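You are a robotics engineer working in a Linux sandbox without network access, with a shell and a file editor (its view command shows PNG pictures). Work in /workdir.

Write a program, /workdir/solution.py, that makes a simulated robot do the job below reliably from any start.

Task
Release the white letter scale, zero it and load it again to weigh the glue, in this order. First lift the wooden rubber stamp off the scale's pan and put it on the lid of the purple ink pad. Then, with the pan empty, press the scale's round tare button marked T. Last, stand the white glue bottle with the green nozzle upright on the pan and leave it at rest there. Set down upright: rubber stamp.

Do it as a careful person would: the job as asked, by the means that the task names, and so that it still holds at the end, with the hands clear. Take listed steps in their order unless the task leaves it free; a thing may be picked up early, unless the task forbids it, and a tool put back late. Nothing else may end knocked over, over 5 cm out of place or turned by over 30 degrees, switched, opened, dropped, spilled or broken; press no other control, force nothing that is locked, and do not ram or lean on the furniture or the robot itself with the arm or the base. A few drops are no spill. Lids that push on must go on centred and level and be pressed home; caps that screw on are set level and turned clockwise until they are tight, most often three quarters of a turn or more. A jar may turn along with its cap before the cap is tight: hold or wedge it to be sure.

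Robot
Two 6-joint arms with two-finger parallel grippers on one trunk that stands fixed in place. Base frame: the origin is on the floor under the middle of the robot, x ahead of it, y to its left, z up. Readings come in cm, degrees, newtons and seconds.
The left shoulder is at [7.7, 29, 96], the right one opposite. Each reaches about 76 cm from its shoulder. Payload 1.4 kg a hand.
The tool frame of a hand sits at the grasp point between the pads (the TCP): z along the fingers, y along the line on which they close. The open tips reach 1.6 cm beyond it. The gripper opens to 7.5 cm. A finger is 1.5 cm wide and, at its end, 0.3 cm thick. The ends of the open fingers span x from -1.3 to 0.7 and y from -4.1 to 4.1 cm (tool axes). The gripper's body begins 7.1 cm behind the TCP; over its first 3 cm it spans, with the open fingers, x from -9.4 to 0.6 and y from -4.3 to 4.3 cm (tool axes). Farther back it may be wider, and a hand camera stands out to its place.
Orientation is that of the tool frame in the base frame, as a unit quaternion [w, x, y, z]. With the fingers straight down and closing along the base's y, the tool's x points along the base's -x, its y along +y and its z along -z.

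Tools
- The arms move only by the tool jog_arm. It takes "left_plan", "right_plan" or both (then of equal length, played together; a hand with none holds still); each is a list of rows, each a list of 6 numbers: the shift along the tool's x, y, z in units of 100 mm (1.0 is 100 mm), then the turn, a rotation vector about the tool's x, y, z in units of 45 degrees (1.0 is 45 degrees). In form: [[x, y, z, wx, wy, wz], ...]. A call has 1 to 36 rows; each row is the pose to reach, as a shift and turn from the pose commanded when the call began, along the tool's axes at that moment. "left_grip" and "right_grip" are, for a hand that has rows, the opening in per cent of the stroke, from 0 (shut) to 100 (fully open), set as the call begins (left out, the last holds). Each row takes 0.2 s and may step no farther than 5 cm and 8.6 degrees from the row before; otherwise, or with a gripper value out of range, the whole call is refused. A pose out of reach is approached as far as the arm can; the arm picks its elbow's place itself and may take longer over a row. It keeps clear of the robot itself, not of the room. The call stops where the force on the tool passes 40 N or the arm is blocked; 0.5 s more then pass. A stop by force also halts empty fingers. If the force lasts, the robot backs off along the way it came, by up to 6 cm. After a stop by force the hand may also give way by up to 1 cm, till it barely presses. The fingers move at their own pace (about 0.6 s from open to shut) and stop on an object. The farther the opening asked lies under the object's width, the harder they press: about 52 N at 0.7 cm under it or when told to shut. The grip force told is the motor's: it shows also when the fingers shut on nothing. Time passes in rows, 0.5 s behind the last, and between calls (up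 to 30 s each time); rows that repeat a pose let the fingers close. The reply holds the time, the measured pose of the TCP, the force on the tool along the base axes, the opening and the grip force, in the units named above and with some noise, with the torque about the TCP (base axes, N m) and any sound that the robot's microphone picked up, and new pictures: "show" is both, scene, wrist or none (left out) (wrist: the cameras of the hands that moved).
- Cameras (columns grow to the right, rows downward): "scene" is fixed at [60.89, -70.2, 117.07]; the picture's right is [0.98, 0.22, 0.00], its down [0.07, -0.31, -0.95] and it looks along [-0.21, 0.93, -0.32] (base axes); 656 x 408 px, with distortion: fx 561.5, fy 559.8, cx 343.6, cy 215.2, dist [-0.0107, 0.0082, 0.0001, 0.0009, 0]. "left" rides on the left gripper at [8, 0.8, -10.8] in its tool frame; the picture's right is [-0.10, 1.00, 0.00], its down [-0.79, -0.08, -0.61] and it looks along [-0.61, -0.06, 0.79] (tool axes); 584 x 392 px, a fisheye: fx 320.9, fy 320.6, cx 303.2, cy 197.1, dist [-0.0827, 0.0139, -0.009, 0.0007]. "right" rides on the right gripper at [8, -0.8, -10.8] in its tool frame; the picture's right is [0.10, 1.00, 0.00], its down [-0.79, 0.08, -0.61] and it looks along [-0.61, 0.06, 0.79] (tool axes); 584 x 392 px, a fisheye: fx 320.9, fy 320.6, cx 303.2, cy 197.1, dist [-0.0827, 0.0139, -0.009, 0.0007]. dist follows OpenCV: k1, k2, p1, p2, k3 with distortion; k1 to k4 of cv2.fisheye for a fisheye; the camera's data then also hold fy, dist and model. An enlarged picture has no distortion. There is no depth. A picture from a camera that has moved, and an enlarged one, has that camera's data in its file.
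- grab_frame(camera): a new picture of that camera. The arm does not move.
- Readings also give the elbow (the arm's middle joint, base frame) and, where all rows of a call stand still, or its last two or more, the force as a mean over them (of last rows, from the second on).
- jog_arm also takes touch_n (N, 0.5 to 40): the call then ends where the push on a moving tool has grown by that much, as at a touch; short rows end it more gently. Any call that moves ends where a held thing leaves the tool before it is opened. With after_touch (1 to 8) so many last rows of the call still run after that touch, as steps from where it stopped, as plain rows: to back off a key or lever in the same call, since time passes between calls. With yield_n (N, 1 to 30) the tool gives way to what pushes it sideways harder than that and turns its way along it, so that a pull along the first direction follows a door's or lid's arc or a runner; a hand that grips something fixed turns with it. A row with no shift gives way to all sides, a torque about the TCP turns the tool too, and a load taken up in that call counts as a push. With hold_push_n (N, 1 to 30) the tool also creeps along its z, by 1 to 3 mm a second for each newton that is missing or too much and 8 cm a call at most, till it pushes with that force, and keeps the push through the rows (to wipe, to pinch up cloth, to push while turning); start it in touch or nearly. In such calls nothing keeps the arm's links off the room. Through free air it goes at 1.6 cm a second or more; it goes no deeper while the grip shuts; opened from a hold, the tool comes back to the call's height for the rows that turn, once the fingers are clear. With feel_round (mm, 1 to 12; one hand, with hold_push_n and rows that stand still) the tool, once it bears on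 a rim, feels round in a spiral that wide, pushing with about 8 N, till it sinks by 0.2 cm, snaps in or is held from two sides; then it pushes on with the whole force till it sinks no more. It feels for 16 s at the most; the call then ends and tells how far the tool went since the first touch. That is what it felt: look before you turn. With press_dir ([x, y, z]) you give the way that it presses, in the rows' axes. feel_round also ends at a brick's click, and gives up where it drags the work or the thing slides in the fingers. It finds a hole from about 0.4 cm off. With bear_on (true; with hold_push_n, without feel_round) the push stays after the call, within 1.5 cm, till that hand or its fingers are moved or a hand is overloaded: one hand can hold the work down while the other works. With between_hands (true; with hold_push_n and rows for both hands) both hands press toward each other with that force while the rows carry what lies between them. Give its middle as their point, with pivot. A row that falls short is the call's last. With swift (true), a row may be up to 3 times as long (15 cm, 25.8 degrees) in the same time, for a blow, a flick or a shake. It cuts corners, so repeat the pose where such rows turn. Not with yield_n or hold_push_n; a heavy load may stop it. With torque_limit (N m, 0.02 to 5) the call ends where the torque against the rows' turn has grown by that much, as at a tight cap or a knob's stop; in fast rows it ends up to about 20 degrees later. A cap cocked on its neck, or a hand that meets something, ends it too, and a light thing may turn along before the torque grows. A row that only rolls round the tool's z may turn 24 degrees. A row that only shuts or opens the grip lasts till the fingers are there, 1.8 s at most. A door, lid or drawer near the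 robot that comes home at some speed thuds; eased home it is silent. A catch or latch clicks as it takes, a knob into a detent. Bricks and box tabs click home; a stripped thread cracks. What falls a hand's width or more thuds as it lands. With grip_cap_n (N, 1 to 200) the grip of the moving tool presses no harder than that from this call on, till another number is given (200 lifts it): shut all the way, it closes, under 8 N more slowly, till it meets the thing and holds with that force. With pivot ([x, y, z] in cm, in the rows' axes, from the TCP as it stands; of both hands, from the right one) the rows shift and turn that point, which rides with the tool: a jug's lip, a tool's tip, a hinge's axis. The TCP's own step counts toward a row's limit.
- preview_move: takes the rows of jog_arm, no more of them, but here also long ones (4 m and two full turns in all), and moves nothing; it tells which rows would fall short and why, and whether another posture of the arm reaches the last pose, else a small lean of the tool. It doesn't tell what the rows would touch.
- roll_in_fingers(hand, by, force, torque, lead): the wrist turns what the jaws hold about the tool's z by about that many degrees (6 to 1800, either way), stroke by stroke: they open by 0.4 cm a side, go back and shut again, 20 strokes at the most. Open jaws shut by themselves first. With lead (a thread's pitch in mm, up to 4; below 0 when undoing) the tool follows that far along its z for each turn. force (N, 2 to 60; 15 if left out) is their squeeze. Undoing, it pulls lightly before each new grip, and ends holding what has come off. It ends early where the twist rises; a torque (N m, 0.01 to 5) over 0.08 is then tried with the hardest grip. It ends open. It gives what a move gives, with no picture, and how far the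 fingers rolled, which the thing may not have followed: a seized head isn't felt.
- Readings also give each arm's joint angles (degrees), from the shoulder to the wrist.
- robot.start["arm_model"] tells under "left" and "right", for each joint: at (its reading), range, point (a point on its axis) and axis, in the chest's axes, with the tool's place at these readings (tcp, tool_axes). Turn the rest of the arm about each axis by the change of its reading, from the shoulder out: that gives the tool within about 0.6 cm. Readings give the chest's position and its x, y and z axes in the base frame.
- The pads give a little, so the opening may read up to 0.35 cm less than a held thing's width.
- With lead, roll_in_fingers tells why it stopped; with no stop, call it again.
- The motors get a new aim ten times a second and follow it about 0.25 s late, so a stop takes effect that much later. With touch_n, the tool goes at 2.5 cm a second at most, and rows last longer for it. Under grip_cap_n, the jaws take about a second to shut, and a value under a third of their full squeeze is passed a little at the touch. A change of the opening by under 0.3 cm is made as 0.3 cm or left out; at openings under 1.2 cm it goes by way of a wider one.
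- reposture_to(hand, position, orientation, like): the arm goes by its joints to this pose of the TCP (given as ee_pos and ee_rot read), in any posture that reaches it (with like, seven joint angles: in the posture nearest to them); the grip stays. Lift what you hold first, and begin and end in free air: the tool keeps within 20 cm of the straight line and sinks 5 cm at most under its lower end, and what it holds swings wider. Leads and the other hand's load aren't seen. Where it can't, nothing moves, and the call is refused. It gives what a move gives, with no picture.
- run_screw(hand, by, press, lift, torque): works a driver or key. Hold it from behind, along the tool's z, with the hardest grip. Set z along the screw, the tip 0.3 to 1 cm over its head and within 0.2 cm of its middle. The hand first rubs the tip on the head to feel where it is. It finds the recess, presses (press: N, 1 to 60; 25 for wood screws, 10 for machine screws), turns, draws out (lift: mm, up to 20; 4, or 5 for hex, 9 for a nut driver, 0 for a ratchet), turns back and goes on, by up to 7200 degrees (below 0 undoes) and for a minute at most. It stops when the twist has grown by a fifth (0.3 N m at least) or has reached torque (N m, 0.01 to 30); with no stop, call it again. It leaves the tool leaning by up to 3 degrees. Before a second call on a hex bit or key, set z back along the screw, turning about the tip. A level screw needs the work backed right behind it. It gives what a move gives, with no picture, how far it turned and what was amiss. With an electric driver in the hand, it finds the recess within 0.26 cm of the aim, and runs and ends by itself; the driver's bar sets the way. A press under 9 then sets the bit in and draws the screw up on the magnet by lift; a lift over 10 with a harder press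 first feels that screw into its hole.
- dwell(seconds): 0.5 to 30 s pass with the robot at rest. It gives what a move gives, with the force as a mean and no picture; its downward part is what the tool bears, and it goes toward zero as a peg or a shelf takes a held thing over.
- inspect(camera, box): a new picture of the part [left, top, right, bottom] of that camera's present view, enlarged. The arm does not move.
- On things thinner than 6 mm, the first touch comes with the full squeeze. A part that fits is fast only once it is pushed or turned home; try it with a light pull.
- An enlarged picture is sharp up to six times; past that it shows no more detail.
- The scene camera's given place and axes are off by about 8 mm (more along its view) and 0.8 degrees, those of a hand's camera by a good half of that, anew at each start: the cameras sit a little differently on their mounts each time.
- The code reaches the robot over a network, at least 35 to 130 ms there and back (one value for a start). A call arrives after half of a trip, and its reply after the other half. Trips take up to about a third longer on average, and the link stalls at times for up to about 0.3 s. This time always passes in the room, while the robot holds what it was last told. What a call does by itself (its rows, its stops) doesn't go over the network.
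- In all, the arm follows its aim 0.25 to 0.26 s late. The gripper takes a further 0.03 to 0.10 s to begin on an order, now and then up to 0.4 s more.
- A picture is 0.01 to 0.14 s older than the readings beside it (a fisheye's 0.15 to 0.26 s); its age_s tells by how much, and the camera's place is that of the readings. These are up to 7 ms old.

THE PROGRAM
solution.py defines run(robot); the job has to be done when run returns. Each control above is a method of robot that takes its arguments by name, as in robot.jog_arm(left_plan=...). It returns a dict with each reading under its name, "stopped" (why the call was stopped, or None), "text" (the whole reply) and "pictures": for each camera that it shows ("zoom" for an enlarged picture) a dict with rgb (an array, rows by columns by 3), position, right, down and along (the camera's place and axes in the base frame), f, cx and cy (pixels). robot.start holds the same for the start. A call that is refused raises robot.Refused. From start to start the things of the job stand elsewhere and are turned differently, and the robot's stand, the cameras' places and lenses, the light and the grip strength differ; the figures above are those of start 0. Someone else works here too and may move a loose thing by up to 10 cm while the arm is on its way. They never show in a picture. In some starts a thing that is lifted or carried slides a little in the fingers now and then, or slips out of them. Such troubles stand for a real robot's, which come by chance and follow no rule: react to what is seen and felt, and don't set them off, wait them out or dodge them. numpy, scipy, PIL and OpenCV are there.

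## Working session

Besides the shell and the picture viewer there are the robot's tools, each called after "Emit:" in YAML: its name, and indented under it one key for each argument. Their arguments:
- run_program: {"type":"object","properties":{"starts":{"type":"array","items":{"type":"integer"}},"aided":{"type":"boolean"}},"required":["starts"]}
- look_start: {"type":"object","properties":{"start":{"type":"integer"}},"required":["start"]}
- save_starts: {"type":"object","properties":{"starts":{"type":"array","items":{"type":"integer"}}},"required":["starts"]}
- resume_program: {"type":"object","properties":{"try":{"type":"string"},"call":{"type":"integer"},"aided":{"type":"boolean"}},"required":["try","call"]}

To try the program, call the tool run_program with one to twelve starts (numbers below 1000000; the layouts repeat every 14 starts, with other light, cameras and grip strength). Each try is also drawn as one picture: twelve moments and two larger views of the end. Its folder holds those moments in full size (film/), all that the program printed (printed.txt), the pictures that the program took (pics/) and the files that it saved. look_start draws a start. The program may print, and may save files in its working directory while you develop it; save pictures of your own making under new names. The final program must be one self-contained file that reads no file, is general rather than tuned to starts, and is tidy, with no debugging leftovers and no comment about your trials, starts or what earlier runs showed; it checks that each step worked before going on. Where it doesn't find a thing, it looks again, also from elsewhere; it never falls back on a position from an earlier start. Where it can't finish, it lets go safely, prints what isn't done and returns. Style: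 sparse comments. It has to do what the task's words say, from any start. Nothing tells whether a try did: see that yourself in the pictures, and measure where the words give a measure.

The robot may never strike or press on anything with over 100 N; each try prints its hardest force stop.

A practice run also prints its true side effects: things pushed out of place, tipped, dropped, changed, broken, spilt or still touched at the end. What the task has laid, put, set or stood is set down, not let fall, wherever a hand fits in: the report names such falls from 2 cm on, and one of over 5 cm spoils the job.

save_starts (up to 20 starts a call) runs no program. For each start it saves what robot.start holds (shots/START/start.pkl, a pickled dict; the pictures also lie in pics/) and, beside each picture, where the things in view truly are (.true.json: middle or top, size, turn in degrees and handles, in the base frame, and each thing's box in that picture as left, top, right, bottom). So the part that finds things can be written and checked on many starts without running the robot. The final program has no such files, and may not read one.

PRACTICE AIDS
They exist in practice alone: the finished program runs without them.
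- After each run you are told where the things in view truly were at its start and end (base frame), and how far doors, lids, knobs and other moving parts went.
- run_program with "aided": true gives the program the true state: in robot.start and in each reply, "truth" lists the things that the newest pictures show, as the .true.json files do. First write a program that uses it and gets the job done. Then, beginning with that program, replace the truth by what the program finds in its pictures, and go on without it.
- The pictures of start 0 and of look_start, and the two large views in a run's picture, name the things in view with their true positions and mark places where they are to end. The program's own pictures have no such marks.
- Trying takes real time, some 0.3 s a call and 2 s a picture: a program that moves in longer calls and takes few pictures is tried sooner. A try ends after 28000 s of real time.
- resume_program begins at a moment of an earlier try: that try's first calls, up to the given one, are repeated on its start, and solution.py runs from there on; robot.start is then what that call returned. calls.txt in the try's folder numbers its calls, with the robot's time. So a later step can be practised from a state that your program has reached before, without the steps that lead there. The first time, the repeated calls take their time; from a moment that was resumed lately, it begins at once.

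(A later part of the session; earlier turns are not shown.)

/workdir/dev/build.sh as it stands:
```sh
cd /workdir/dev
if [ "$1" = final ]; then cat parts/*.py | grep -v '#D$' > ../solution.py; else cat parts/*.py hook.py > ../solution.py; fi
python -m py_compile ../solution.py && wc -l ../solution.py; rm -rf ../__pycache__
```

```bash
cd /workdir; cat dev/parts/30_arm.py dev/parts/35_plan.py
```

```text
class Kinematics:
    USED = [0, 1, 3, 4, 5, 6]

    def __init__(self, start, hand):
        model = start['arm_model'][hand]
        axes, origin = np.array(start['chest axes']).T, np.array(start['chest position'])
        self.q0 = np.radians(model['at'])[self.USED]
        self.limits = np.radians(model['range'])[self.USED]
        self.points = np.array(model['point'])[self.USED] @ axes.T + origin
        self.axes = np.array([unit(axes @ model['axis'][i]) for i in self.USED])
        self.p0 = axes @ model['tcp'] + origin
        self.R0 = proper(axes @ np.array(model['tool_axes']).T)

    def forward(self, q):
        """Tool place, tool axes and the Jacobian (turn, then shift)."""
        R, t, points, axes = np.eye(3), np.zeros(3), [], []
        for point, axis, a in zip(self.points, self.axes, q - self.q0):
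            points.append(R @ point + t)
            axes.append(R @ axis)
            R = R @ rotm(axis * a)
            t = points[-1] - R @ point
        p, axes = R @ self.p0 + t, np.array(axes)
        return p, R @ self.R0, np.vstack([axes.T, np.cross(axes, p - np.array(points)).T])

    def inverse(self, p, R, q=None):
        q = self.q0 if q is None else q
        weight = np.array([20, 20, 20, 1, 1, 1])
        for _ in range(30):
            p1, R1, J = self.forward(q)
            e, J = weight * np.r_[rotv(R @ R1.T), p - p1], weight[:, None] * J
            if np.linalg.norm(e) < .05:
                return q
            d = J.T @ np.linalg.solve(J @ J.T + np.eye(6), e)
            q = np.clip(q + d * min(1, .5 / np.abs(d).max()), *self.limits.T)
        return None

    def margin(self, q):
        """Angle left to the nearest joint limit or to a stretched elbow."""
        if q is None:
            return -1.0
        return min((q - self.limits[:, 0]).min(), (self.limits[:, 1] - q).min(), q[2] - 22 * DEG)


APEX = np.array([.65, 0, 1.7])


def find_apex(view, wedge):
    """Pixel and contrast of the dark fingertip that is expected as wedge (apex, a point on each edge)."""
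    light = colour_map(view, 'light')
    light = np.minimum(light / max(np.percentile(light, 90), .1), .7)
    uv = view.pixels(wedge)
    size = int(.55 * view.picture['f'] / np.linalg.norm(wedge[0] - view.c))
    v, u = np.indices((2 * size + 1,) * 2) - size
    angle = np.abs(wrap(np.arctan2(v, u) - heading(unit(uv[1] - uv[0]) + unit(uv[2] - uv[0]))))
    r = np.hypot(u, v) / size
    inside, outside = (angle < 20 * DEG) & (r < 1), (angle > 40 * DEG) & (r > .2) & (r < .7)
    score = cv2.filter2D(light, -1, outside / outside.sum() - inside / inside.sum())
    v, u = np.indices(score.shape)
    score[np.hypot(u - uv[0, 0], v - uv[0, 1]) > 2.2 * size] = 0
    i, j = np.unravel_index(np.argmax(score), score.shape)
    return j, i, score[i, j]


class Arm:
    """Moves in true poses: a Kalman filter on joint offsets and a shift corrects the readings."""

    def __init__(self, robot, hand):
        self.robot, self.hand, self.kin = robot, hand, Kinematics(robot.start, hand)
        self.state = np.zeros(9)
        self.cov = np.diag(np.r_[np.array([1, 1.2, 1.5, 2.5, 2.5, 3]) * DEG, 1.8, 1.8, 1.5] ** 2)
        self.q = self.kin.q0
        self.read(robot.start)
        self.aim = self.read_p, self.read_R
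        c, R = camera_pose(robot.start['pictures'][hand])
        self.mount_p, self.mount_R = self.read_R.T @ (c - self.read_p), self.read_R.T @ R
        self.mount_shift = np.zeros(3)
        self.calibrated = self.surveyed = self.parked = False
        self.held = None

    def read(self, reply):
        self.reply = reply
        w, x, y, z = reply[self.hand + '_ee_rot']
        self.read_p = np.array(reply[self.hand + '_ee_pos'], float)
        self.read_R = Rotation.from_quat([x, y, z, w]).as_matrix()
        self.width = reply[self.hand + '_grip_width']
        self.force = np.array(reply[self.hand + '_ft_force'], float)
        self.squeeze = reply[self.hand + '_finger_force']
        q = np.radians(reply[self.hand + '_joint angles'])[Kinematics.USED]
        self.loosen(np.abs(q - self.q).max())
        self.q = q
        return reply

    def loosen(self, amount):
        self.cov = self.cov + np.diag(np.r_[np.array([.8, .4, .4, .8, .8, .8]) * DEG, .4, .4, .3] ** 2) * amount

    def model(self, q):
        return np.hstack([self.kin.forward(q)[2], np.eye(6)[:, 3:]])

    def pose(self):
        e = self.model(self.q) @ self.state
        return self.read_p + e[3:], rotm(e[:3]) @ self.read_R

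    def reading_for(self, p, R):
        """The reading at which the hand truly has this pose, and the joint angles there."""
        q, found = self.q, None
        for _ in range(2):
            e = self.model(q) @ self.state
            goal = p - e[3:], rotm(-e[:3]) @ R
            found = self.kin.inverse(*goal, q)
            q = q if found is None else found
        return goal, found

    def margin(self, p, R):
        return self.kin.margin(self.reading_for(p, R)[1])

    def view(self, picture):
        c, R = camera_pose(picture)
        axes = R @ self.mount_R.T
        H = self.model(self.q)
        view = View(picture, c + axes @ self.mount_shift, R, c - axes @ self.mount_p,
                    H @ self.state, H @ self.cov @ H.T)
        view.arm, view.tool_axes, view.width = self, axes, self.width
        return view

    def look(self):
        """A picture taken at rest, since pictures trail the readings."""
        self.loosen(.1)
        time.sleep(.25)
        for _ in range(3):
            view = self.view(self.robot.grab_frame(camera=self.hand)['pictures'][self.hand])
            if np.linalg.norm(view.pivot - self.read_p) < .25:
                break
            self.read(self.robot.dwell(seconds=.5))
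        return view

    def zoom(self, view, X, half):
        """An enlarged picture round the point X, which view shows."""
        size = np.array(view.rgb.shape[1::-1])
        corner = np.clip(view.pixels(X) - half, 0, size - 2 * half).astype(int)
        box = [*corner.tolist(), *(corner + 2 * half).tolist()]
        return self.view(self.robot.inspect(camera=self.hand, box=box)['pictures']['zoom'])

    def calibrate(self, view):
        """Find how the camera sits on its mount from the two fingertips."""
        p, R = view.hand()
        view = self.zoom(view, p + R @ APEX, int(13 * self.width + 35))
        p, R = view.hand()
        tips = APEX + np.outer([-1, 1], [0, self.width / 2 + .15, 0])
        found = [find_apex(view, p + (tip + [[0, 0, 0], [-.8, 0, -.8], [0, np.sign(tip[1]) * .3, -1.1]]) @ R.T)
                 for tip in tips]
        across = [np.eye(3) - np.outer(d, d) for d in view.rays(np.array(found)[:, :2]) @ R]
        c = np.linalg.solve(sum(across), sum(A @ tip for A, tip in zip(across, tips)))
        miss, shift = np.linalg.norm(across[0] @ (c - tips[0])), c - self.mount_p
        note('tips', self.hand, shift, miss, np.array(found)[:, 2])  #D
        if min(f[2] for f in found) > .3 and miss < .06 and np.linalg.norm(shift) < 2.4:
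            self.state[6:] -= R @ shift
            self.mount_shift, self.calibrated = shift, True

    def learn(self, view):
        H = self.model(self.q)
        before = H @ self.cov @ H.T
        gain = self.cov @ H.T @ np.linalg.inv(before)
        self.state = self.state + gain @ (view.error - H @ self.state)
        self.cov = self.cov - gain @ (before - view.cov) @ gain.T

    def command(self, aims, step=3.0, hold=0, **options):
        """Run through aims (in readings) in even rows; returns why it stopped, if it did."""
        poses, (p, R) = [], self.aim
        self.parked = False
        for p1, R1 in aims:
            w = rotv(R1 @ R.T)
            n = int(max(1, np.ceil(np.linalg.norm(p1 - p) / step),
                        np.ceil(np.linalg.norm(w) / (min(7, 3 * step) * DEG))))
            poses += [(p + (p1 - p) * k / n, rotm(w * k / n) @ R) for k in range(1, n + 1)]
            p, R = p1, R1
        poses += poses[-1:] * hold
        for k in range(0, len(poses), 36):
            p, R = self.aim
            rows = [np.r_[R.T @ (p1 - p) / 10, rotv(R.T @ R1) / (45 * DEG)].tolist() for p1, R1 in poses[k:k + 36]]
            stopped = self.read(self.robot.jog_arm(**{self.hand + '_plan': rows}, **options))['stopped']
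            self.aim = poses[k:k + 36][-1]
            if stopped:
                note('STOP', self.hand, stopped, self.force)  #D
                self.aim = self.read_p, self.read_R
                return stopped
        return None

    def move(self, *poses, **options):
        return self.command([self.reading_for(*pose)[0] for pose in poses], **options)

    def nudge(self, p, R, gain=1.0, **options):
        """Shift the aim by what is missing to this pose, which carries the friction's lag along."""
        p1, R1 = self.reading_for(p, R)[0]
        shift, w = gain * (p1 - self.read_p), gain * rotv(R1 @ self.read_R.T)
        return self.command([(self.aim[0] + shift, rotm(w) @ self.aim[1])], **options)

    def settle(self, p, R, within=.15, tries=5):
        """Creep to this pose; returns the distance that is left."""
        for _ in range(tries):
            p1, R1 = self.pose()
            if np.linalg.norm(p - p1) < within and np.linalg.norm(rotv(R @ R1.T)) < 8 * within * DEG:
                break
            if self.nudge(p, R, gain=.8, step=1.0):
                raise Trouble('the hand has met something')
        return np.linalg.norm(p - self.pose()[0])

    def lag(self):
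        """How far the aim lies above the hand."""
        return self.aim[0][2] - self.read_p[2]

    def sink(self, depth, pose=None, **options):
        """Lower the aim by depth while steering toward the vertical through pose; returns how far the hand sank."""
        p, R = self.pose()
        goal = between((p, R), pose, .5) if pose else (p, R)
        self.nudge(np.r_[goal[0][:2], p[2] - depth], goal[1], step=.5, **options)
        return p[2] - self.pose()[0][2]

    def grip(self, width, hold=3, **options):
        options[self.hand + '_grip'] = float(np.clip(width / 7.5 * 100, 0, 100))
        return self.command([self.aim], hold=hold, **options)



@functools.lru_cache(None)
def hand_points(width):
    out = []
    for P in gripper_solids(width):
        out += [(P[:, None] * (1 - t) + P * t).reshape(-1, 3) for t in (0, .17, .33, .5)]
    out = np.vstack(out)
    return out[np.unique((out / 1.2).round(), axis=0, return_index=True)[1]]


def radial(arm, p):
    return heading(p - arm.kin.points[0])


def in_hand(thing, pose):
    return Thing(thing.name, (thing.p - pose[0]) @ pose[1], pose[1].T @ thing.R)


def in_room(held, pose):
    return Thing(held.name, pose[0] + pose[1] @ held.p, pose[1] @ held.R)


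def room(world, pose, width, held=None, but=()):
    points = pose[0] + hand_points(round(width * 2) / 2) @ pose[1].T
    if not held:
        return world.gap(points, but)
    return min(world.gap(points, (*but, held.name)), world.gap(in_room(held, pose).bulk(), (*but, held.name)))


def setting(held, R, spot):
    """The hand's pose, turned by R, that rests the held thing on spot."""
    P = held.bulk() @ R.T
    return spot - np.r_[(P.min(0) + P.max(0))[:2] / 2, P[:, 2].min()], R


class Grasp:
    """A way to take the stamp or the bottle, which follows the thing when it is seen anew."""

    def __init__(self, arm, thing, azimuth, tilt, width, cost):
        self.arm, self.thing, self.azimuth, self.tilt = arm, thing.copy(), azimuth, tilt
        self.width, self.cost = width, cost

    def resembles(self, other):
        return (self.arm is other.arm and self.thing.name == other.thing.name and flat(self.thing.p - other.thing.p) < 2
                and abs(wrap(self.azimuth - other.azimuth)) < 14 * DEG and abs(self.tilt - other.tilt) < 9 * DEG)

    def pose(self, thing):
        if thing.name == 'bottle':
            return thing.at(CAP_Z * UP), tool(self.azimuth, self.tilt)
        R = tool(self.azimuth + wrap(thing.yaw - self.thing.yaw, np.pi), self.tilt)
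        return thing.at(WOOD) + .1 * UP - R @ [-.2, 0, .8], R


def grasps(arm, thing):
    out = radial(arm, thing.p)
    if thing.name == 'bottle':
        for off in (0, -15, 15, -30, 30):
            for tilt in (72, 80, 88, 62):
                yield Grasp(arm, thing, out + off * DEG, tilt * DEG, 2.85, abs(off) / 60 + abs(tilt - 74) / 30)
        return
    for quarter in range(4):
        for skew in (0, -10, 10):
            azimuth = thing.yaw + (90 * quarter + skew) * DEG
            if abs(wrap(azimuth - out)) < 65 * DEG:
                for tilt in (38, 30, 22, 45, 50, 55):
                    cost = abs(skew) / 20 + abs(tilt - 38) / 60 + .15 * (quarter % 2)
                    yield Grasp(arm, thing, azimuth, tilt * DEG, (2.4, 5.2)[quarter % 2], cost)


def ease(arm, world, pose, width, held=None, but=()):
    """From 0 to 2 where the hand has reach and room for this pose and for backing off from it, else below 0."""
    spare = min(room(world, pose, width, None, but), 1)
    if held:
        spare = min(spare, world.gap(in_room(held, pose).bulk() + UP, but))
    if spare < -.3:
        return -9
    margin = arm.margin(*pose)
    if margin > 0:
        margin = min(margin, arm.margin(*backed(pose, 6)) + 4 * DEG)
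    return min(margin / (14 * DEG), 1.2) + min(spare, .3) * 2 if margin > 0 else -9


def best_setting(arm, world, held, R, spot):
    """Ease and hand axes (R turned about the vertical) of the easiest way to set the held thing on spot."""
    options = []
    for angle in wrap(radial(arm, spot) + np.pi / 2 - heading(R[:, 1])) + np.array([0, -15, 15, -30, 30]) * DEG:
        pose = setting(held, turn(angle) @ R, spot)
        options.append((ease(arm, world, pose, 7.5, held, [held.name]) - .2 * abs(angle), pose[1]))
    return max(options, key=lambda o: o[0])


def best_grasp(arms, world, name, spot, failed):
    thing, options = world[name], []
    for arm in arms:
        for grasp in grasps(arm, thing):
            grasp.cost += .3 * sum(grasp.resembles(other) for other in failed)
            options.append((ease(arm, world, grasp.pose(thing), 7.5, but=[name]) - grasp.cost, grasp))
    best = -2, None
    for score, grasp in sorted(options, key=lambda o: -o[0]):
        if score <= best[0]:
            break
        pose = grasp.pose(thing)
        score = min(score, best_setting(grasp.arm, world, in_hand(thing, pose), pose[1], spot)[0] - grasp.cost)
        best = max(best, (score, grasp), key=lambda o: o[0])
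    note('plan', name, best[0], *([best[1].arm.hand, best[1].width, wrap(best[1].azimuth - radial(best[1].arm, thing.p)) / DEG, best[1].tilt / DEG] if best[1] else []))  #D
    return best[1]


def route(arm, world, goal):
    """Poses that lead to goal with room to spare, as straight as can be."""
    start = arm.pose()
    middle = between(start, goal, .5)
    if arm.held:
        shifts = [d * level(heading(goal[0] - start[0]) + np.pi / 2) for d in (3, -3, 6, -6, 10, -10, 14, -14)]
    else:
        shifts = [up * UP - back * level(radial(arm, middle[0])) for back, up in ((0, 5), (6, 5), (12, 8), (18, 12))]
    routes = [[goal]]
    for shift in shifts:
        routes += [[(middle[0] + shift, middle[1]), goal],
                   [(start[0] + shift, start[1]), (goal[0] + shift, goal[1]), goal]]
    enough = min(.7, *[room(world, pose, arm.width, arm.held) - .1 for pose in (start, goal)])
    rated = []
    for poses in routes:
        samples = [between(a, b, t) for a, b in zip([start] + poses, poses) for t in np.arange(.1, 1, .1)]
        spare = min(room(world, pose, arm.width, arm.held) for pose in samples)
        spare -= 2 * any(arm.margin(*pose) < 0 for pose in poses[:-1])
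        if spare >= enough:
            return poses
        rated.append((spare, poses))
    note('tight route', max(r[0] for r in rated))  #D
    return max(rated, key=lambda r: r[0])[1]
```

```bash
cd /workdir; cat dev/parts/40_job.py; cat dev/hook.py dev/parts/hook.py 2>/dev/null
```

```text
STRIDE = {'stamp': 4.5, 'bottle': 2.5}
GRIP = {'stamp': 1.7 * UP, 'bottle': 17.5 * UP}


class Job:
    def __init__(self, robot):
        self.robot, self.world = robot, World()
        self.arms = [Arm(robot, hand) for hand in ('left', 'right')]
        self.scene = self.view = None
        self.seen, self.failed, self.setbacks = [], [], 0

    def spot(self, view, names, anywhere=True):
        self.seen = []
        for name in names if 'scale' in self.world.things else ():
            fitted = self.world.find(view, name, anywhere)
            if fitted:
                view = fitted
                self.seen.append(name)
        report(self, view, names)  #D
        return view

    def watch(self, *names):
        """Look through the scene camera; tells whether it shows all of names."""
        error, cov = self.scene or (np.zeros(6), np.diag([.6 * DEG] * 3 + [2 if self.world.things else .6] * 3) ** 2)
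        view = scene_view(self.robot.grab_frame(camera='scene')['pictures']['scene'], error, cov)
        view = self.world.register(view, 'scene')
        if view.placed_well:
            self.scene = view.error, view.cov + np.diag([1e-6] * 3 + [.01] * 3)
        self.spot(view, names)
        return len(self.seen) == len(names)

    def look(self, arm, *names):
        """Look through a hand's camera, which also tells where that hand truly is."""
        view = arm.look()
        if arm.surveyed and not arm.calibrated and not arm.held and arm.width > 3:
            arm.calibrate(view)
            view = arm.view(view.picture)
        self.view = self.spot(self.world.register(view, arm.hand), names)
        arm.learn(self.view)
        return len(self.seen) == len(names)

    def travel(self, arm, pose):
        if arm.move(*route(arm, self.world, pose)):
            raise Trouble('the hand was stopped on its way')

    def park(self, arm):
        if not arm.parked:
            side = 1 if arm.hand == 'left' else -1
            home = np.array([27, side * 32, 101.0]), tool(0, 0)
            if 'scale' in self.world.things:
                self.travel(arm, home)
            else:
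                arm.move(home)
            arm.parked = True

    def overlook(self, arm, point, distance=15):
        for tilt in (15, 22, 29, 36, 43):
            R = tool(radial(arm, point), tilt * DEG)
            pose = point - distance * R @ unit(APEX - arm.mount_p) - R @ APEX, R
            if arm.margin(*pose) > 8 * DEG:
                break
        return pose

    def use(self, arm):
        """Clear the other arm away and, the first time, find this one's errors over the scale."""
        self.park(self.arms[arm is self.arms[0]])
        if arm.surveyed:
            return
        arm.grip(4.5, hold=0)
        for offset in ([0, 0, 0], [0, 0, 0], [-2, -2.5, 0], [2, -2.5, 0], [0, 2.5, 0]):
            self.travel(arm, self.overlook(arm, self.world['scale'].at(PAN_Z * UP + offset)))
            self.look(arm)
            arm.surveyed |= self.view.placed_well
            if arm.calibrated:
                break
        if not arm.surveyed:
            raise Trouble(f'the {arm.hand} camera does not show the scale')

    def survey(self):
        """Find the scale, and the other things if they show."""
        self.watch('bottle', 'pad', 'stamp')
        if not self.world.things:
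            for arm in self.arms:
                self.park(arm)
            self.watch('bottle', 'pad', 'stamp')
        for y in (0, -10, 10):
            for arm in reversed(self.arms):
                if not self.world.things:
                    arm.move(self.overlook(arm, np.array([48, y, 77]), distance=22))
                    self.look(arm)
                    self.park(arm)
        if not self.world.things:
            raise Trouble('the scale is not to be seen')

    def locate(self, name):
        """Find name, looking from more places as long as it doesn't show."""
        active = [arm for arm in self.arms if arm.surveyed and not arm.parked]
        if any(self.look(arm, name) for arm in active):
            return
        if self.setbacks not in (3, 5):  # the scene camera may be what misleads
            if self.watch(name):
                return
            for arm in self.arms:
                self.park(arm)
            if self.watch(name):
                return
        places = [self.world[name].p] if name in self.world.things else []
        places += [np.array([x, y, self.world.table]) for x, y in ((52, 14), (58, 0), (52, -14), (42, 24))]
        for place in places:
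            for arm in sorted(self.arms, key=lambda a: flat(place - a.kin.points[0])):
                pose = self.outlook(arm, place, name == 'bottle')
                if pose:
                    self.use(arm)
                    self.travel(arm, pose)
                    if self.look(arm, name):
                        return
        raise Trouble(f'the {name} is not to be seen')

    def outlook(self, arm, place, tall):
        for tilt in (45, 55, 35) if tall else (25, 35, 45):
            R = tool(radial(arm, place), tilt * DEG)
            pose = backed((place + 10 * UP * tall, R), 16)
            if arm.margin(*pose) > 0 and room(self.world, pose, 7.5) > 1:
                return pose
        return None

    def close_in(self, arm, name, stages):
        """Go through stages (functions of the thing that give a pose), and check at each that it stays put."""
        for k, stage in enumerate(stages):
            before = self.world[name].copy()
            if k == 0:
                self.travel(arm, stage(before))
            elif arm.nudge(*stage(before), step=1.5) or arm.settle(*stage(before), within=.35, tries=3) > 1.2:
                raise Trouble(f'the hand did not get to the {name}')
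            if not self.look(arm, *{name} - {'scale'}):
                raise Trouble(f'the {name} is not where it was')
            if flat(self.world[name].p - before.p) > (1.3 if k else 3):
                raise Trouble(f'the {name} has moved')

    def take(self, grasp):
        arm, name = grasp.arm, grasp.thing.name
        self.use(arm)
        arm.grip(7.5, hold=0)
        if name == 'stamp':
            stages = [lambda t, d=d: backed(grasp.pose(t), d) for d in (11, 5, 1)]
        else:
            stages = [lambda t: (t.at(18 * UP) - 20 * level(grasp.azimuth), tool(grasp.azimuth, 38 * DEG)),
                      lambda t: backed(grasp.pose(t), 8), lambda t: backed(grasp.pose(t), 1)]
        self.close_in(arm, name, stages)
        if arm.settle(*grasp.pose(self.world[name])) > .6:
            raise Trouble(f'the hand did not get round the {name}')
        arm.grip(0, hold=4)
        note('closed', arm.width, arm.pose()[0] - grasp.pose(self.world[name])[0], 'lag', arm.lag(), arm.force)  #D
        if abs(arm.width + .1 - grasp.width) > .5:
            raise Trouble(f'the fingers missed the {name}')
        arm.held = in_hand(self.world[name], arm.pose())
        arm.held.p[1] -= arm.held.at(CAP_Z * UP if name == 'bottle' else 1.7 * UP)[1]
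        arm.held_width = arm.width

    def footing(self, thing):
        """Lowest and highest level under the thing."""
        levels = self.world.support(thing.bulk())
        return levels.min(), levels.max()

    def check_held(self, arm, *names):
        """See that the thing is still in the fingers, and how it sits there now."""
        name = arm.held.name
        if arm.squeeze < 5:
            arm.command([arm.aim], hold=3)
        thing = self.world.things[name] = in_room(arm.held, arm.pose())
        if arm.width < 1 or abs(arm.width - arm.held_width) > .45 and np.ptp(self.footing(thing)) == 0:
            raise Trouble(f'the {name} has slipped')
        self.look(arm, *names)
        seen = self.world.follow(self.view, in_room(arm.held, self.view.hand()))
        if seen:
            held = in_hand(seen, self.view.hand())
            note('held', (held.p - arm.held.p) @ arm.pose()[1].T, rotv(held.R @ arm.held.R.T) / DEG, seen.agree, seen.seen)  #D
            shift = (held.at(GRIP[name]) - arm.held.at(GRIP[name]))
            if np.linalg.norm(shift) > .3:
                arm.held.p += shift
        else:  #D
            note('held unseen')  #D

    def carry(self, arm, spot_now, names):
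        """Lift the held thing and take it in short strides to just over spot_now(); returns the pose to rest it."""
        name, R, planned = arm.held.name, arm.pose()[1], None
        for _ in range(45):
            spot, here = spot_now(), arm.pose()
            if planned is None or flat(spot - planned) > 2:
                planned, (score, R_end) = spot, best_setting(arm, self.world, arm.held, R, spot)
                if score < -2:
                    raise Trouble(f'the place for the {name} is out of reach')
            goal = setting(arm.held, R_end, np.r_[spot[:2], self.world.table + PAN_Z + 1.3])
            way, p = goal[0] - here[0], here[0]
            note('carry', way, 'lag', arm.lag(), arm.force, arm.width, truth(name, in_room(arm.held, here), self.world))  #D
            if way[2] < .5 and flat(way) < .7:
                self.watch(*names)
                if flat(spot_now() - spot) < 1.5:
                    return setting(arm.held, R_end, spot)
            elif way[2] < .5:
                via = route(arm, self.world, goal)[0]
                p, R = between((p, R), via, min(1, STRIDE[name] / max(flat(via[0] - p), .1)))
            if arm.nudge(np.r_[p[:2], here[0][2] + .9 * way[2]], R, step=1.2) and arm.width > 1:
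                raise Trouble(f'the {name} has caught on something')
            self.check_held(arm, *names)
        raise Trouble(f'the {name} cannot be brought there')

    def set_down(self, arm, pose):
        """Lower the held thing till its support stops the hand, and let go."""
        for _ in range(16):
            sunk = arm.sink(1.0 if arm.lag() > 0 else .6, pose)
            above = arm.pose()[0][2] - pose[0][2]
            note('down', arm.pose()[0] - pose[0], 'lag', arm.lag(), arm.force, truth(arm.held.name, in_room(arm.held, arm.pose()), self.world, self, arm))  #D
            if arm.width < 1 or sunk < .2 and arm.lag() < -1.2 - np.clip(above, 0, 1.2):
                break
        arm.sink(min(0, arm.lag() + .6))
        self.let_go(arm)

    def let_go(self, arm):
        thing, arm.held = in_room(arm.held, arm.pose()), None
        self.world.things[thing.name] = Thing(thing.name, np.r_[thing.p[:2], self.world.support(thing.p[None])], turn(thing.yaw))
        arm.grip(7.5)

    def back_off(self, arm):
        p, R = arm.pose()
        arm.nudge(*raised(backed((p, R), 10), .7), step=1.5)

    def recover(self):
        """Put down what is held and get the hands clear of the things."""
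        for arm in self.arms:
            if arm.held and arm.width > 1:
                thing = in_room(arm.held, arm.pose())
                self.set_down(arm, setting(arm.held, arm.pose()[1], np.r_[thing.p[:2], self.footing(thing)[1]]))
            elif arm.held:
                self.let_go(arm)
            if not arm.parked and 'scale' in self.world.things and room(self.world, arm.pose(), 7.5) < 2.5:
                arm.grip(7.5)
                self.back_off(arm)

    def rests_on(self, name, base, half):
        local = self.world[base].local(self.world[name].bulk())[:, :2] - PAN[:2] * (base == 'scale')
        return (np.abs(local) < half).all() and self.world[name].upright and self.world[name].p[2] > self.world.table + 1

    def move(self, name, spot_now, names=()):
        """Put the thing on spot_now(); tells whether there was a way to."""
        grasp = best_grasp(self.arms, self.world, name, spot_now(), self.failed)
        if grasp:
            self.failed.append(grasp)
            self.take(grasp)
            self.failed.pop()
            self.set_down(grasp.arm, self.carry(grasp.arm, spot_now, names))
            self.back_off(grasp.arm)
            self.locate(name)
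        return bool(grasp)

    def clear_pan(self):
        if not self.world.things:
            self.survey()
        for name in ('pad', 'bottle', 'stamp'):
            if name not in self.world.things or name == 'stamp':
                self.locate(name)
        if self.rests_on('stamp', 'pad', [5.5, 3.6]):
            return
        if not self.move('stamp', lambda: self.world['pad'].at(LID_Z * UP), ['pad']):
            for offset in ([0, 0, 0], [-4, 3, 0], [-4, -3, 0]):
                spot = self.world['scale'].at(PAN + offset)
                if flat(spot - self.world['stamp'].p) > 2 and self.move('stamp', lambda: spot):
                    break
        if not self.rests_on('stamp', 'pad', [5.5, 3.6]):
            raise Trouble('the stamp is not on the lid yet')

    def tare(self):
        def over(height):
            return lambda scale: (scale.at(BUTTON) + height * UP - R @ [.3, 0, 1.6], R)

        options = []
        for arm in self.arms:
            for tilt in (15, 22, 30):
                R = tool(radial(arm, self.world['scale'].at(BUTTON)), tilt * DEG)
                options.append((ease(arm, self.world, over(1)(self.world['scale']), 0) - tilt / 50, arm, R))
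        _, arm, R = max(options, key=lambda o: o[0])
        self.use(arm)
        arm.grip(0, hold=0)
        self.close_in(arm, 'scale', [lambda scale: backed(over(1)(scale), 8), over(4), over(1.2)])
        if not self.view.placed_well or arm.settle(*over(1)(self.world['scale'])) > .5:
            raise Trouble('the hand did not get over the button')
        pose, clicked = over(0)(self.world['scale']), False
        while not clicked and arm.lag() > -7 and arm.force[2] < 32 and arm.pose()[0][2] > pose[0][2] - 1.2:
            arm.sink(.5 if arm.lag() > -1.5 else 1, pose)
            clicked = 'click' in str(arm.reply.get('heard'))
            note('press', arm.pose()[0] - pose[0], 'lag', arm.lag(), arm.force, clicked)  #D
        for _ in range(2 * clicked):
            arm.sink(.7, pose, hold=1)
        arm.move(raised(pose, 3), backed(raised(pose, 3), 6), step=2)
        if not clicked:
            raise Trouble('the button did not click')

    def weigh(self):
        self.locate('bottle')
        if not self.rests_on('bottle', 'scale', [7.3, 7]):
            self.move('bottle', lambda: self.world['scale'].at(PAN))
            for arm in self.arms:
                self.park(arm)
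            self.watch('bottle')
        if not self.rests_on('bottle', 'scale', [7.3, 7]):
            raise Trouble('the bottle is not on the pan')

    def persist(self, step, tries=8):
        for self.setbacks in range(tries):
            try:
                if self.setbacks:
                    self.recover()
                step()
                return True
            except (Trouble, self.robot.Refused) as trouble:
                print(f'Setback: {trouble}.')
                note('TROUBLE', trouble)  #D
        return False

    def finish(self):
        self.recover()
        for arm in self.arms:
            self.park(arm)


def run(robot):
    job = Job(robot)
    steps = {'put the stamp on the ink pad': job.clear_pan, 'press the tare button': job.tare,
             'stand the glue on the pan': job.weigh}
    for name in list(steps):
        if not job.persist(steps[name]):
            break
        del steps[name]
    job.persist(job.finish, tries=3)
    print('Not done: ' + '; '.join(steps) + '.' if steps else 'Done.')


import pickle, time, traceback
np.set_printoptions(precision=2, suppress=True, linewidth=200)
CLOCK = [0, 0]
import io
NOTES = io.StringIO()


def note(*a):
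    print(f'[{CLOCK[1]}|{CLOCK[0]:.0f}]', *[f'{x:.2f}' if isinstance(x, (float, np.floating)) else x for x in a], file=NOTES)


def report(job, view, names):
    W = job.world
    note('look', view.arm.hand if view.arm else 'scene', f'ok{int(getattr(view, "placed_well", 0))}',
         *[f'{n}={W[n].p.round(1)} y{W[n].yaw / DEG:.0f} a{W[n].agree:.2f} s{W[n].seen:.2f}' + ('' if W[n].upright else ' LYING') if n in job.seen else n + '=NONE' for n in names],
         *([f'e{np.linalg.norm(view.error[:3]) / DEG:.1f}'] if view.arm else []))


TRUTH = {}
SNAPS = {}


def truth(name, thing, W, job=None, arm=None):
    if job and TRUTH: job.robot.grab_frame(camera=arm.hand)
    t = TRUTH.get({'stamp': 'rubber stamp', 'bottle': 'glue bottle'}[name])
    return f'z {thing.p[2] - W.table:.2f} true {t["foot_top_z"][0] - 76:.2f}' if t else ''


def _snap(job, arm, names):
    tup = lambda t: t and (t.name, t.p.copy(), t.R.copy())
    SNAPS[CLOCK[1] + 1] = copy.deepcopy(dict(
        names=names, hand=arm and arm.hand, scene=job.scene, white=job.world.white, table=job.world.table,
        things=[tup(t) for t in job.world.things.values()], held=arm and tup(arm.held),
        arm=arm and {k: getattr(arm, k) for k in 'state cov q width mount_shift calibrated surveyed read_p read_R'.split()}))


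_look, _watch = Job.look, Job.watch
Job.look = lambda job, arm, *names, **k: (_snap(job, arm, names), _look(job, arm, *names, **k))[1]
Job.watch = lambda job, *names, **k: (_snap(job, None, names), _watch(job, *names, **k))[1]


class Proxy:
    def __init__(s, robot):
        s.robot, s.start, s.Refused, s.log = robot, robot.start, robot.Refused, []

    def __getattr__(s, name):
        def call(**k):
            r = getattr(s.robot, name)(**k)
            CLOCK[0] = r.get('clock', CLOCK[0]); CLOCK[1] += 1
            for t in r.get('truth') or []: TRUTH[t['name']] = t
            s.log.append((name, k, r))
            if r.get('heard'): note('HEARD', r['heard'])
            return r
        return call


_run = run


def run(robot):
    p = Proxy(robot)
    try:
        _run(p)
    except Exception:
        print(traceback.format_exc()[-700:])
    open('notes.txt', 'w').write(NOTES.getvalue())
    pickle.dump(dict(start=p.start, log=p.log, snaps=SNAPS), open('log.pkl', 'wb'))
```

```bash
cd /workdir; sh dev/build.sh; cat dev/ed.py; ls runs | tail -8
```

```text
1428 ../solution.py
def sub(f,a,b):
    f='/workdir/dev/parts/'+f
    s=open(f).read(); assert s.count(a)==1,(f,a,s.count(a)); open(f,'w').write(s.replace(a,b))
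def between(f,a,b,new):
    f='/workdir/dev/parts/'+f
    s=open(f).read(); assert s.count(a)==1,(f,a,s.count(a)); i=s.index(a); j=s.index(b,i+len(a)) if b else len(s)
    open(f,'w').write(s[:i]+new+s[j:])
009_start21
009_start23
010_start22
010_start24
010_start25
010_start26
010_start27
010_start28
```

Emit:
run_program:
  starts: [29,34,36,39]

```text
start 29: the program ran to its end; ended at 117 s after 115 calls; force stops 0; side effects: none; picture: runs/011_start29/film.png
truly, at the start (base frame, cm): rubber stamp middle [53.5, 12.3, 79.2], turned 50.0 degrees; ink pad middle [57.4, 22.5, 76.6], turned -36.0 degrees; letter scale tare button middle [49.4, -7.8, 77.9], slid to -0.0 (shut 0.0, open 0.2); glue bottle middle [72.1, -0.3, 84.2], turned 105.0 degrees; letter scale pan top [52.9, 3.4, 77.8], turned -45.0 degrees; letter scale middle [51.6, 2.1, 76.9], turned -45.0 degrees; ink pad lid middle [57.5, 22.6, 77.4], turned to -0.0 degrees (shut 0.0, open 125.0); left table drawer middle [29.5, 32.3, 66.4], slid to 0.0 (shut 0.0, open 31.0); glue nozzle middle [72.1, -0.3, 93.5], turned to 0.0 degrees (shut 0.0, open 180.0)
truly, at the end (base frame, cm): rubber stamp middle [57.8, 22.6, 78.9], turned 52.0 degrees; ink pad middle [57.4, 22.5, 76.6], turned -36.0 degrees; letter scale tare button middle [49.4, -7.8, 77.9], slid to -0.0 (shut 0.0, open 0.2); glue bottle middle [53.5, 3.8, 86.0], turned 101.0 degrees; letter scale pan top [52.9, 3.4, 77.8], turned -45.0 degrees; left table drawer middle [29.5, 32.3, 66.4], slid to 0.0 (shut 0.0, open 31.0); letter middle [36.1, 57.3, 76.0], its own corners [[25.3, 52.6, 76.0], [33.3, 45.9, 76.0], [46.8, 61.9, 76.0], [38.8, 68.7, 76.0]], 100% lying open; glue nozzle middle [53.5, 3.8, 95.3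], turned to 0.0 degrees (shut 0.0, open 180.0); ink pad lid middle [57.5, 22.6, 77.4], turned to -0.0 degrees (shut 0.0, open 125.0); long wide paper wedge middle [62.5, 37.9, 76.0], its own corners [[57.1, 37.0, 76.1], [57.2, 35.1, 76.0], [67.8, 39.7, 76.1], [57.1, 37.0, 76.1]], 100% lying open; long thin paper wedge middle [62.1, 36.5, 76.0], its own corners [[57.3, 35.0, 76.0], [57.9, 33.8, 76.0], [66.7, 38.5, 76.0], [66.3, 38.7, 76.0]], 100% lying open; paper strip middle [61.5, 42.6, 76.0], its own corners [[58.9, 42.3, 76.0], [63.7, 41.4, 76.0], [64.1, 43.0, 76.0], [59.2, 43.6, 76.0]], 100% lying open; paper scrap middle [62.7, 40.4, 76.0], its own corners [[61.9, 40.2, 76.0], [62.0, 39.0, 76.0], [63.4, 41.2, 76.0], [63.4, 41.3, 76.0]], 100% lying open; chrysanthemum spray middle [55.9, 45.4, 78.2], turned -45.0 degrees; paper strip middle [63.4, 40.0, 76.0], its own corners [[61.4, 38.0, 76.0], [61.4, 38.0, 76.0], [65.1, 41.6, 76.0], [63.4, 40.9, 76.0]], 100% lying open; letter scale middle [51.6, 2.1, 76.9], turned -45.0 degrees
truly, parts that move: letter scale tare button slides from 0 (shut) to 2 (open) mm: -0 at the start, -0 to 2 on the way, -0 at the end; ink pad lid turns from 0 (shut) to 125 (open) degrees: -0 at the start, -0 to -0 on the way, -0 at the end; left table drawer slides from 0 (shut) to 310 (open) mm: 0 at the start, 0 to 0 on the way, 0 at the end; glue nozzle turns from 0 (shut) to 180 (open) degrees: 0 at the start, 0 to 0 on the way, 0 at the end; right table drawer slides from 0 (shut) to 310 (open) mm: 0 at the start, 0 to 0 on the way, 0 at the end
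Done.

start 34: the program ran to its end; ended at 162 s after 163 calls; force stops 0; side effects: none; picture: runs/011_start34/film.png
truly, at the start (base frame, cm): rubber stamp middle [61.4, -2.1, 79.2], turned 114.0 degrees; ink pad middle [60.6, 15.1, 76.6], turned 121.0 degrees; letter scale tare button middle [49.4, -14.9, 77.9], slid to -0.0 (shut 0.0, open 0.2); glue bottle middle [67.0, 3.9, 84.2], turned -153.0 degrees; letter scale pan top [52.9, -3.7, 77.8], turned -45.0 degrees; letter scale middle [51.6, -4.9, 76.9], turned -45.0 degrees; left table drawer middle [29.5, 25.2, 66.4], slid to 0.0 (shut 0.0, open 31.0); glue nozzle middle [67.0, 3.9, 93.5], turned to 0.0 degrees (shut 0.0, open 180.0); ink pad lid middle [60.5, 15.0, 77.4], turned to -0.0 degrees (shut 0.0, open 125.0)
truly, at the end (base frame, cm): rubber stamp middle [61.0, 15.1, 78.9], turned 132.0 degrees; ink pad middle [60.6, 15.1, 76.6], turned 121.0 degrees; letter scale tare button middle [49.4, -14.9, 77.9], slid to -0.0 (shut 0.0, open 0.2); glue bottle middle [52.7, -4.0, 86.0], turned -154.0 degrees; letter scale pan top [52.9, -3.7, 77.8], turned -45.0 degrees; letter middle [36.0, 50.2, 76.0], its own corners [[25.3, 45.5, 76.0], [33.3, 38.8, 76.0], [46.8, 54.9, 76.0], [38.8, 61.6, 76.0]], 100% lying open; left table drawer middle [29.5, 25.2, 66.4], slid to 0.0 (shut 0.0, open 31.0); glue nozzle middle [52.7, -4.0, 95.3], turned to 0.0 degrees (shut 0.0, open 180.0); chrysanthemum spray middle [55.9, 38.3, 78.2], turned -45.0 degrees; long wide paper wedge middle [62.5, 30.9, 76.0], its own corners [[57.1, 30.0, 76.1], [57.2, 28.1, 76.0], [67.7, 32.6, 76.1], [57.1, 30.0, 76.1]], 100% lying open; long thin paper wedge middle [62.0, 29.5, 76.0], its own corners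 [[57.3, 28.0, 76.0], [57.9, 26.7, 76.0], [66.7, 31.5, 76.0], [66.3, 31.7, 76.0]], 100% lying open; paper strip middle [61.5, 35.5, 76.0], its own corners [[58.9, 35.3, 76.0], [63.7, 34.3, 76.0], [64.1, 36.0, 76.0], [59.2, 36.5, 76.0]], 100% lying open; paper scrap middle [62.7, 33.4, 76.0], its own corners [[61.9, 33.1, 76.0], [62.0, 31.9, 76.0], [63.4, 34.1, 76.0], [63.4, 34.2, 76.0]], 100% lying open; letter scale middle [51.6, -4.9, 76.9], turned -45.0 degrees; paper strip middle [63.4, 32.9, 76.0], its own corners [[61.4, 30.9, 76.0], [61.4, 30.9, 76.0], [65.1, 34.6, 76.0], [63.4, 33.9, 76.0]], 100% lying open; chrysanthemum spray middle [59.3, 37.8, 78.0], turned -45.0 degrees
truly, parts that move: letter scale tare button slides from 0 (shut) to 2 (open) mm: -0 at the start, -0 to 2 on the way, -0 at the end; left table drawer slides from 0 (shut) to 310 (open) mm: 0 at the start, 0 to 0 on the way, 0 at the end; glue nozzle turns from 0 (shut) to 180 (open) degrees: 0 at the start, 0 to 0 on the way, 0 at the end; ink pad lid turns from 0 (shut) to 125 (open) degrees: -0 at the start, -0 to -0 on the way, -0 at the end; right table drawer slides from 0 (shut) to 310 (open) mm: 0 at the start, 0 to 0 on the way, 0 at the end
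Setback: the stamp is not on the lid yet.
Done.

start 36: the program ran to its end; ended at 120 s after 122 calls; force stops 0; side effects: none; picture: runs/011_start36/film.png
truly, at the start (base frame, cm): rubber stamp middle [47.0, 7.5, 79.2], turned -151.0 degrees; ink pad middle [56.8, 18.6, 76.6], turned 158.0 degrees; letter scale tare button middle [45.9, -11.4, 77.9], slid to -0.0 (shut 0.0, open 0.2); glue bottle middle [66.6, 11.2, 84.2], turned -21.0 degrees; letter scale pan top [49.4, -0.1, 77.8], turned -45.0 degrees; ink pad lid middle [56.8, 18.5, 77.4], turned to -0.0 degrees (shut 0.0, open 125.0); left table drawer middle [25.9, 28.8, 66.4], slid to 0.0 (shut 0.0, open 31.0); letter scale middle [48.1, -1.4, 76.9], turned -45.0 degrees; long thin paper wedge middle [58.5, 33.0, 76.0], its own corners [[53.8, 31.5, 76.0], [54.4, 30.2, 76.0], [63.2, 35.0, 76.0], [62.7, 35.2, 76.0]], 100% lying open; long wide paper wedge middle [58.9, 34.4, 76.0], its own corners [[53.6, 33.5, 76.1], [53.7, 31.6, 76.0], [64.2, 36.2, 76.1], [53.6, 33.5, 76.1]], 100% lying open; glue nozzle middle [66.6, 11.2, 93.5], turned to 0.0 degrees (shut 0.0, open 180.0); paper strip middle [58.0, 39.0, 76.0], its own corners [[55.4, 38.8, 76.0], [60.2, 37.8, 76.0], [60.6, 39.5, 76.0], [55.7, 40.1, 76.0]], 100% lying open; paper strip middle [59.9, 36.5, 76.0], its own corners [[57.8, 34.4, 76.0], [57.8, 34.4, 76.0], [61.5, 38.1, 76.0], [59.9, 37.4, 76.0]], 100% lying open; letter middle [32.5, 53.7, 76.0], its own corners [[21.8, 49.1, 76.0], [29.8, 42.3, 76.0], [43.3, 58.4, 76.0], [35.3, 65.2, 76.0]], 100% lying open; chrysanthemum spray middle [52.4, 41.8, 78.2], turned -45.0 degrees; short paper wedge middle [62.7, 39.4, 76.0], its own corners [[60.5, 39.0, 76.0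], [60.4, 37.4, 76.1], [65.0, 40.6, 76.1], [60.5, 39.0, 76.0]], 100% lying open
truly, at the end (base frame, cm): rubber stamp middle [57.6, 18.5, 78.9], turned -164.0 degrees; ink pad middle [56.8, 18.6, 76.6], turned 158.0 degrees; letter scale tare button middle [45.9, -11.4, 77.9], slid to -0.0 (shut 0.0, open 0.2); glue bottle middle [49.2, 0.0, 86.0], turned -24.0 degrees; letter scale pan top [49.4, -0.1, 77.8], turned -45.0 degrees; letter middle [32.5, 53.7, 76.0], its own corners [[21.8, 49.1, 76.0], [29.8, 42.3, 76.0], [43.3, 58.4, 76.0], [35.3, 65.2, 76.0]], 100% lying open; left table drawer middle [25.9, 28.8, 66.4], slid to 0.0 (shut 0.0, open 31.0); glue nozzle middle [49.2, 0.0, 95.3], turned to 0.0 degrees (shut 0.0, open 180.0); long wide paper wedge middle [58.9, 34.4, 76.0], its own corners [[53.6, 33.5, 76.1], [53.7, 31.6, 76.0], [64.2, 36.2, 76.1], [53.6, 33.5, 76.1]], 100% lying open; long thin paper wedge middle [58.5, 33.0, 76.0], its own corners [[53.8, 31.5, 76.0], [54.4, 30.2, 76.0], [63.2, 35.0, 76.0], [62.7, 35.2, 76.0]], 100% lying open; chrysanthemum spray middle [52.4, 41.8, 78.2], turned -45.0 degrees; paper strip middle [58.0, 39.0, 76.0], its own corners [[55.4, 38.8, 76.0], [60.2, 37.8, 76.0], [60.6, 39.5, 76.0], [55.7, 40.1, 76.0]], 100% lying open; ink pad lid middle [56.8, 18.5, 77.4], turned to -0.0 degrees (shut 0.0, open 125.0); paper strip middle [59.9, 36.5, 76.0], its own corners [[57.8, 34.4, 76.0], [57.8, 34.4, 76.0], [61.5, 38.1, 76.0], [59.9, 37.4, 76.0]], 100% lying open; chrysanthemum spray middle [55.8, 41.3, 78.0], turned -45.0 degrees; short paper wedge middle [62.7, 39.4, 76.0], its own corners [[60.5, 39.0, 76.0], [60.4, 37.4, 76.1], [65.0, 40.6, 76.1], [60.5, 39.0, 76.0]], 100% lying open
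truly, parts that move: letter scale tare button slides from 0 (shut) to 2 (open) mm: -0 at the start, -0 to 2 on the way, -0 at the end; ink pad lid turns from 0 (shut) to 125 (open) degrees: -0 at the start, -0 to -0 on the way, -0 at the end; left table drawer slides from 0 (shut) to 310 (open) mm: 0 at the start, 0 to 0 on the way, 0 at the end; glue nozzle turns from 0 (shut) to 180 (open) degrees: 0 at the start, 0 to 0 on the way, 0 at the end; right table drawer slides from 0 (shut) to 310 (open) mm: 0 at the start, 0 to 0 on the way, 0 at the end
Done.

start 39: the program ran to its end; ended at 127 s after 121 calls; force stops 0; side effects: none; picture: runs/011_start39/film.png
truly, at the start (base frame, cm): rubber stamp middle [47.4, 5.5, 79.2], turned 126.0 degrees; ink pad middle [56.5, 21.0, 76.6], turned -42.0 degrees; letter scale tare button middle [45.9, -11.4, 77.9], slid to -0.0 (shut 0.0, open 0.2); glue bottle middle [63.6, 10.7, 84.2], turned 30.0 degrees; letter scale pan top [49.4, -0.1, 77.8], turned -45.0 degrees; ink pad lid middle [56.6, 21.1, 77.4], turned to -0.0 degrees (shut 0.0, open 125.0); glue nozzle middle [63.6, 10.7, 93.5], turned to 0.0 degrees (shut 0.0, open 180.0); letter scale middle [48.1, -1.4, 76.9], turned -45.0 degrees; left table drawer middle [25.9, 28.8, 66.4], slid to 0.0 (shut 0.0, open 31.0); long thin paper wedge middle [58.5, 33.0, 76.0], its own corners [[53.8, 31.5, 76.0], [54.4, 30.3, 76.0], [63.1, 35.0, 76.0], [62.7, 35.2, 76.0]], 100% lying open; long wide paper wedge middle [58.9, 34.4, 76.0], its own corners [[53.6, 33.5, 76.1], [53.7, 31.6, 76.0], [64.2, 36.2, 76.1], [53.6, 33.5, 76.1]], 100% lying open; paper strip middle [59.9, 36.5, 76.0], its own corners [[57.8, 34.5, 76.0], [57.8, 34.5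, 76.0], [61.5, 38.1, 76.0], [59.9, 37.4, 76.0]], 100% lying open; paper strip middle [58.0, 39.1, 76.0], its own corners [[55.4, 38.8, 76.0], [60.2, 37.9, 76.0], [60.6, 39.5, 76.0], [55.7, 40.1, 76.0]], 100% lying open; letter middle [32.5, 53.8, 76.0], its own corners [[21.7, 49.1, 76.0], [29.8, 42.3, 76.0], [43.3, 58.4, 76.0], [35.2, 65.2, 76.0]], 100% lying open; short paper wedge middle [62.7, 39.4, 76.0], its own corners [[60.5, 39.1, 76.0], [60.4, 37.4, 76.1], [65.0, 40.6, 76.1], [60.5, 39.1, 76.0]], 100% lying open; chrysanthemum spray middle [52.3, 41.9, 78.2], turned -45.0 degrees
truly, at the end (base frame, cm): rubber stamp middle [56.7, 21.2, 78.9], turned 138.0 degrees; ink pad middle [56.5, 21.0, 76.6], turned -42.0 degrees; letter scale tare button middle [45.9, -11.4, 77.9], slid to -0.0 (shut 0.0, open 0.2); glue bottle middle [49.3, 0.2, 86.0], turned 29.0 degrees; letter scale pan top [49.4, -0.1, 77.8], turned -45.0 degrees; letter middle [32.5, 53.8, 76.0], its own corners [[21.7, 49.1, 76.0], [29.8, 42.3, 76.0], [43.3, 58.4, 76.0], [35.2, 65.2, 76.0]], 100% lying open; left table drawer middle [25.9, 28.8, 66.4], slid to 0.0 (shut 0.0, open 31.0); long wide paper wedge middle [58.9, 34.4, 76.0], its own corners [[53.6, 33.5, 76.1], [53.7, 31.6, 76.0], [64.2, 36.2, 76.1], [53.6, 33.5, 76.1]], 100% lying open; glue nozzle middle [49.3, 0.2, 95.3], turned to 0.0 degrees (shut 0.0, open 180.0); long thin paper wedge middle [58.5, 33.0, 76.0], its own corners [[53.8, 31.5, 76.0], [54.4, 30.3, 76.0], [63.1, 35.0, 76.0], [62.7, 35.2, 76.0]], 100% lying open; ink pad lid middle [56.6, 21.1, 77.4], turned to -0.0 degrees (shut 0.0, open 125.0); chrysanthemum spray middle [52.3, 41.9, 78.2], turned -45.0 degrees; paper strip middle [58.0, 39.1, 76.0], its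 own corners [[55.4, 38.8, 76.0], [60.2, 37.9, 76.0], [60.6, 39.5, 76.0], [55.7, 40.1, 76.0]], 100% lying open; paper scrap middle [59.1, 36.9, 76.0], its own corners [[58.4, 36.7, 76.0], [58.4, 35.4, 76.0], [59.9, 37.7, 76.0], [59.9, 37.8, 76.0]], 100% lying open; paper strip middle [59.9, 36.5, 76.0], its own corners [[57.8, 34.5, 76.0], [57.8, 34.5, 76.0], [61.5, 38.1, 76.0], [59.9, 37.4, 76.0]], 100% lying open; paper scrap middle [60.7, 35.6, 76.0], its own corners [[60.0, 35.4, 76.0], [60.0, 35.4, 76.0], [61.2, 35.4, 76.0], [60.4, 36.2, 76.0]], 100% lying open
truly, parts that move: letter scale tare button slides from 0 (shut) to 2 (open) mm: -0 at the start, -0 to 2 on the way, -0 at the end; ink pad lid turns from 0 (shut) to 125 (open) degrees: -0 at the start, -0 to -0 on the way, -0 at the end; glue nozzle turns from 0 (shut) to 180 (open) degrees: 0 at the start, 0 to 0 on the way, 0 at the end; left table drawer slides from 0 (shut) to 310 (open) mm: 0 at the start, 0 to 0 on the way, 0 at the end; right table drawer slides from 0 (shut) to 310 (open) mm: 0 at the start, 0 to 0 on the way, 0 at the end
Done.
```

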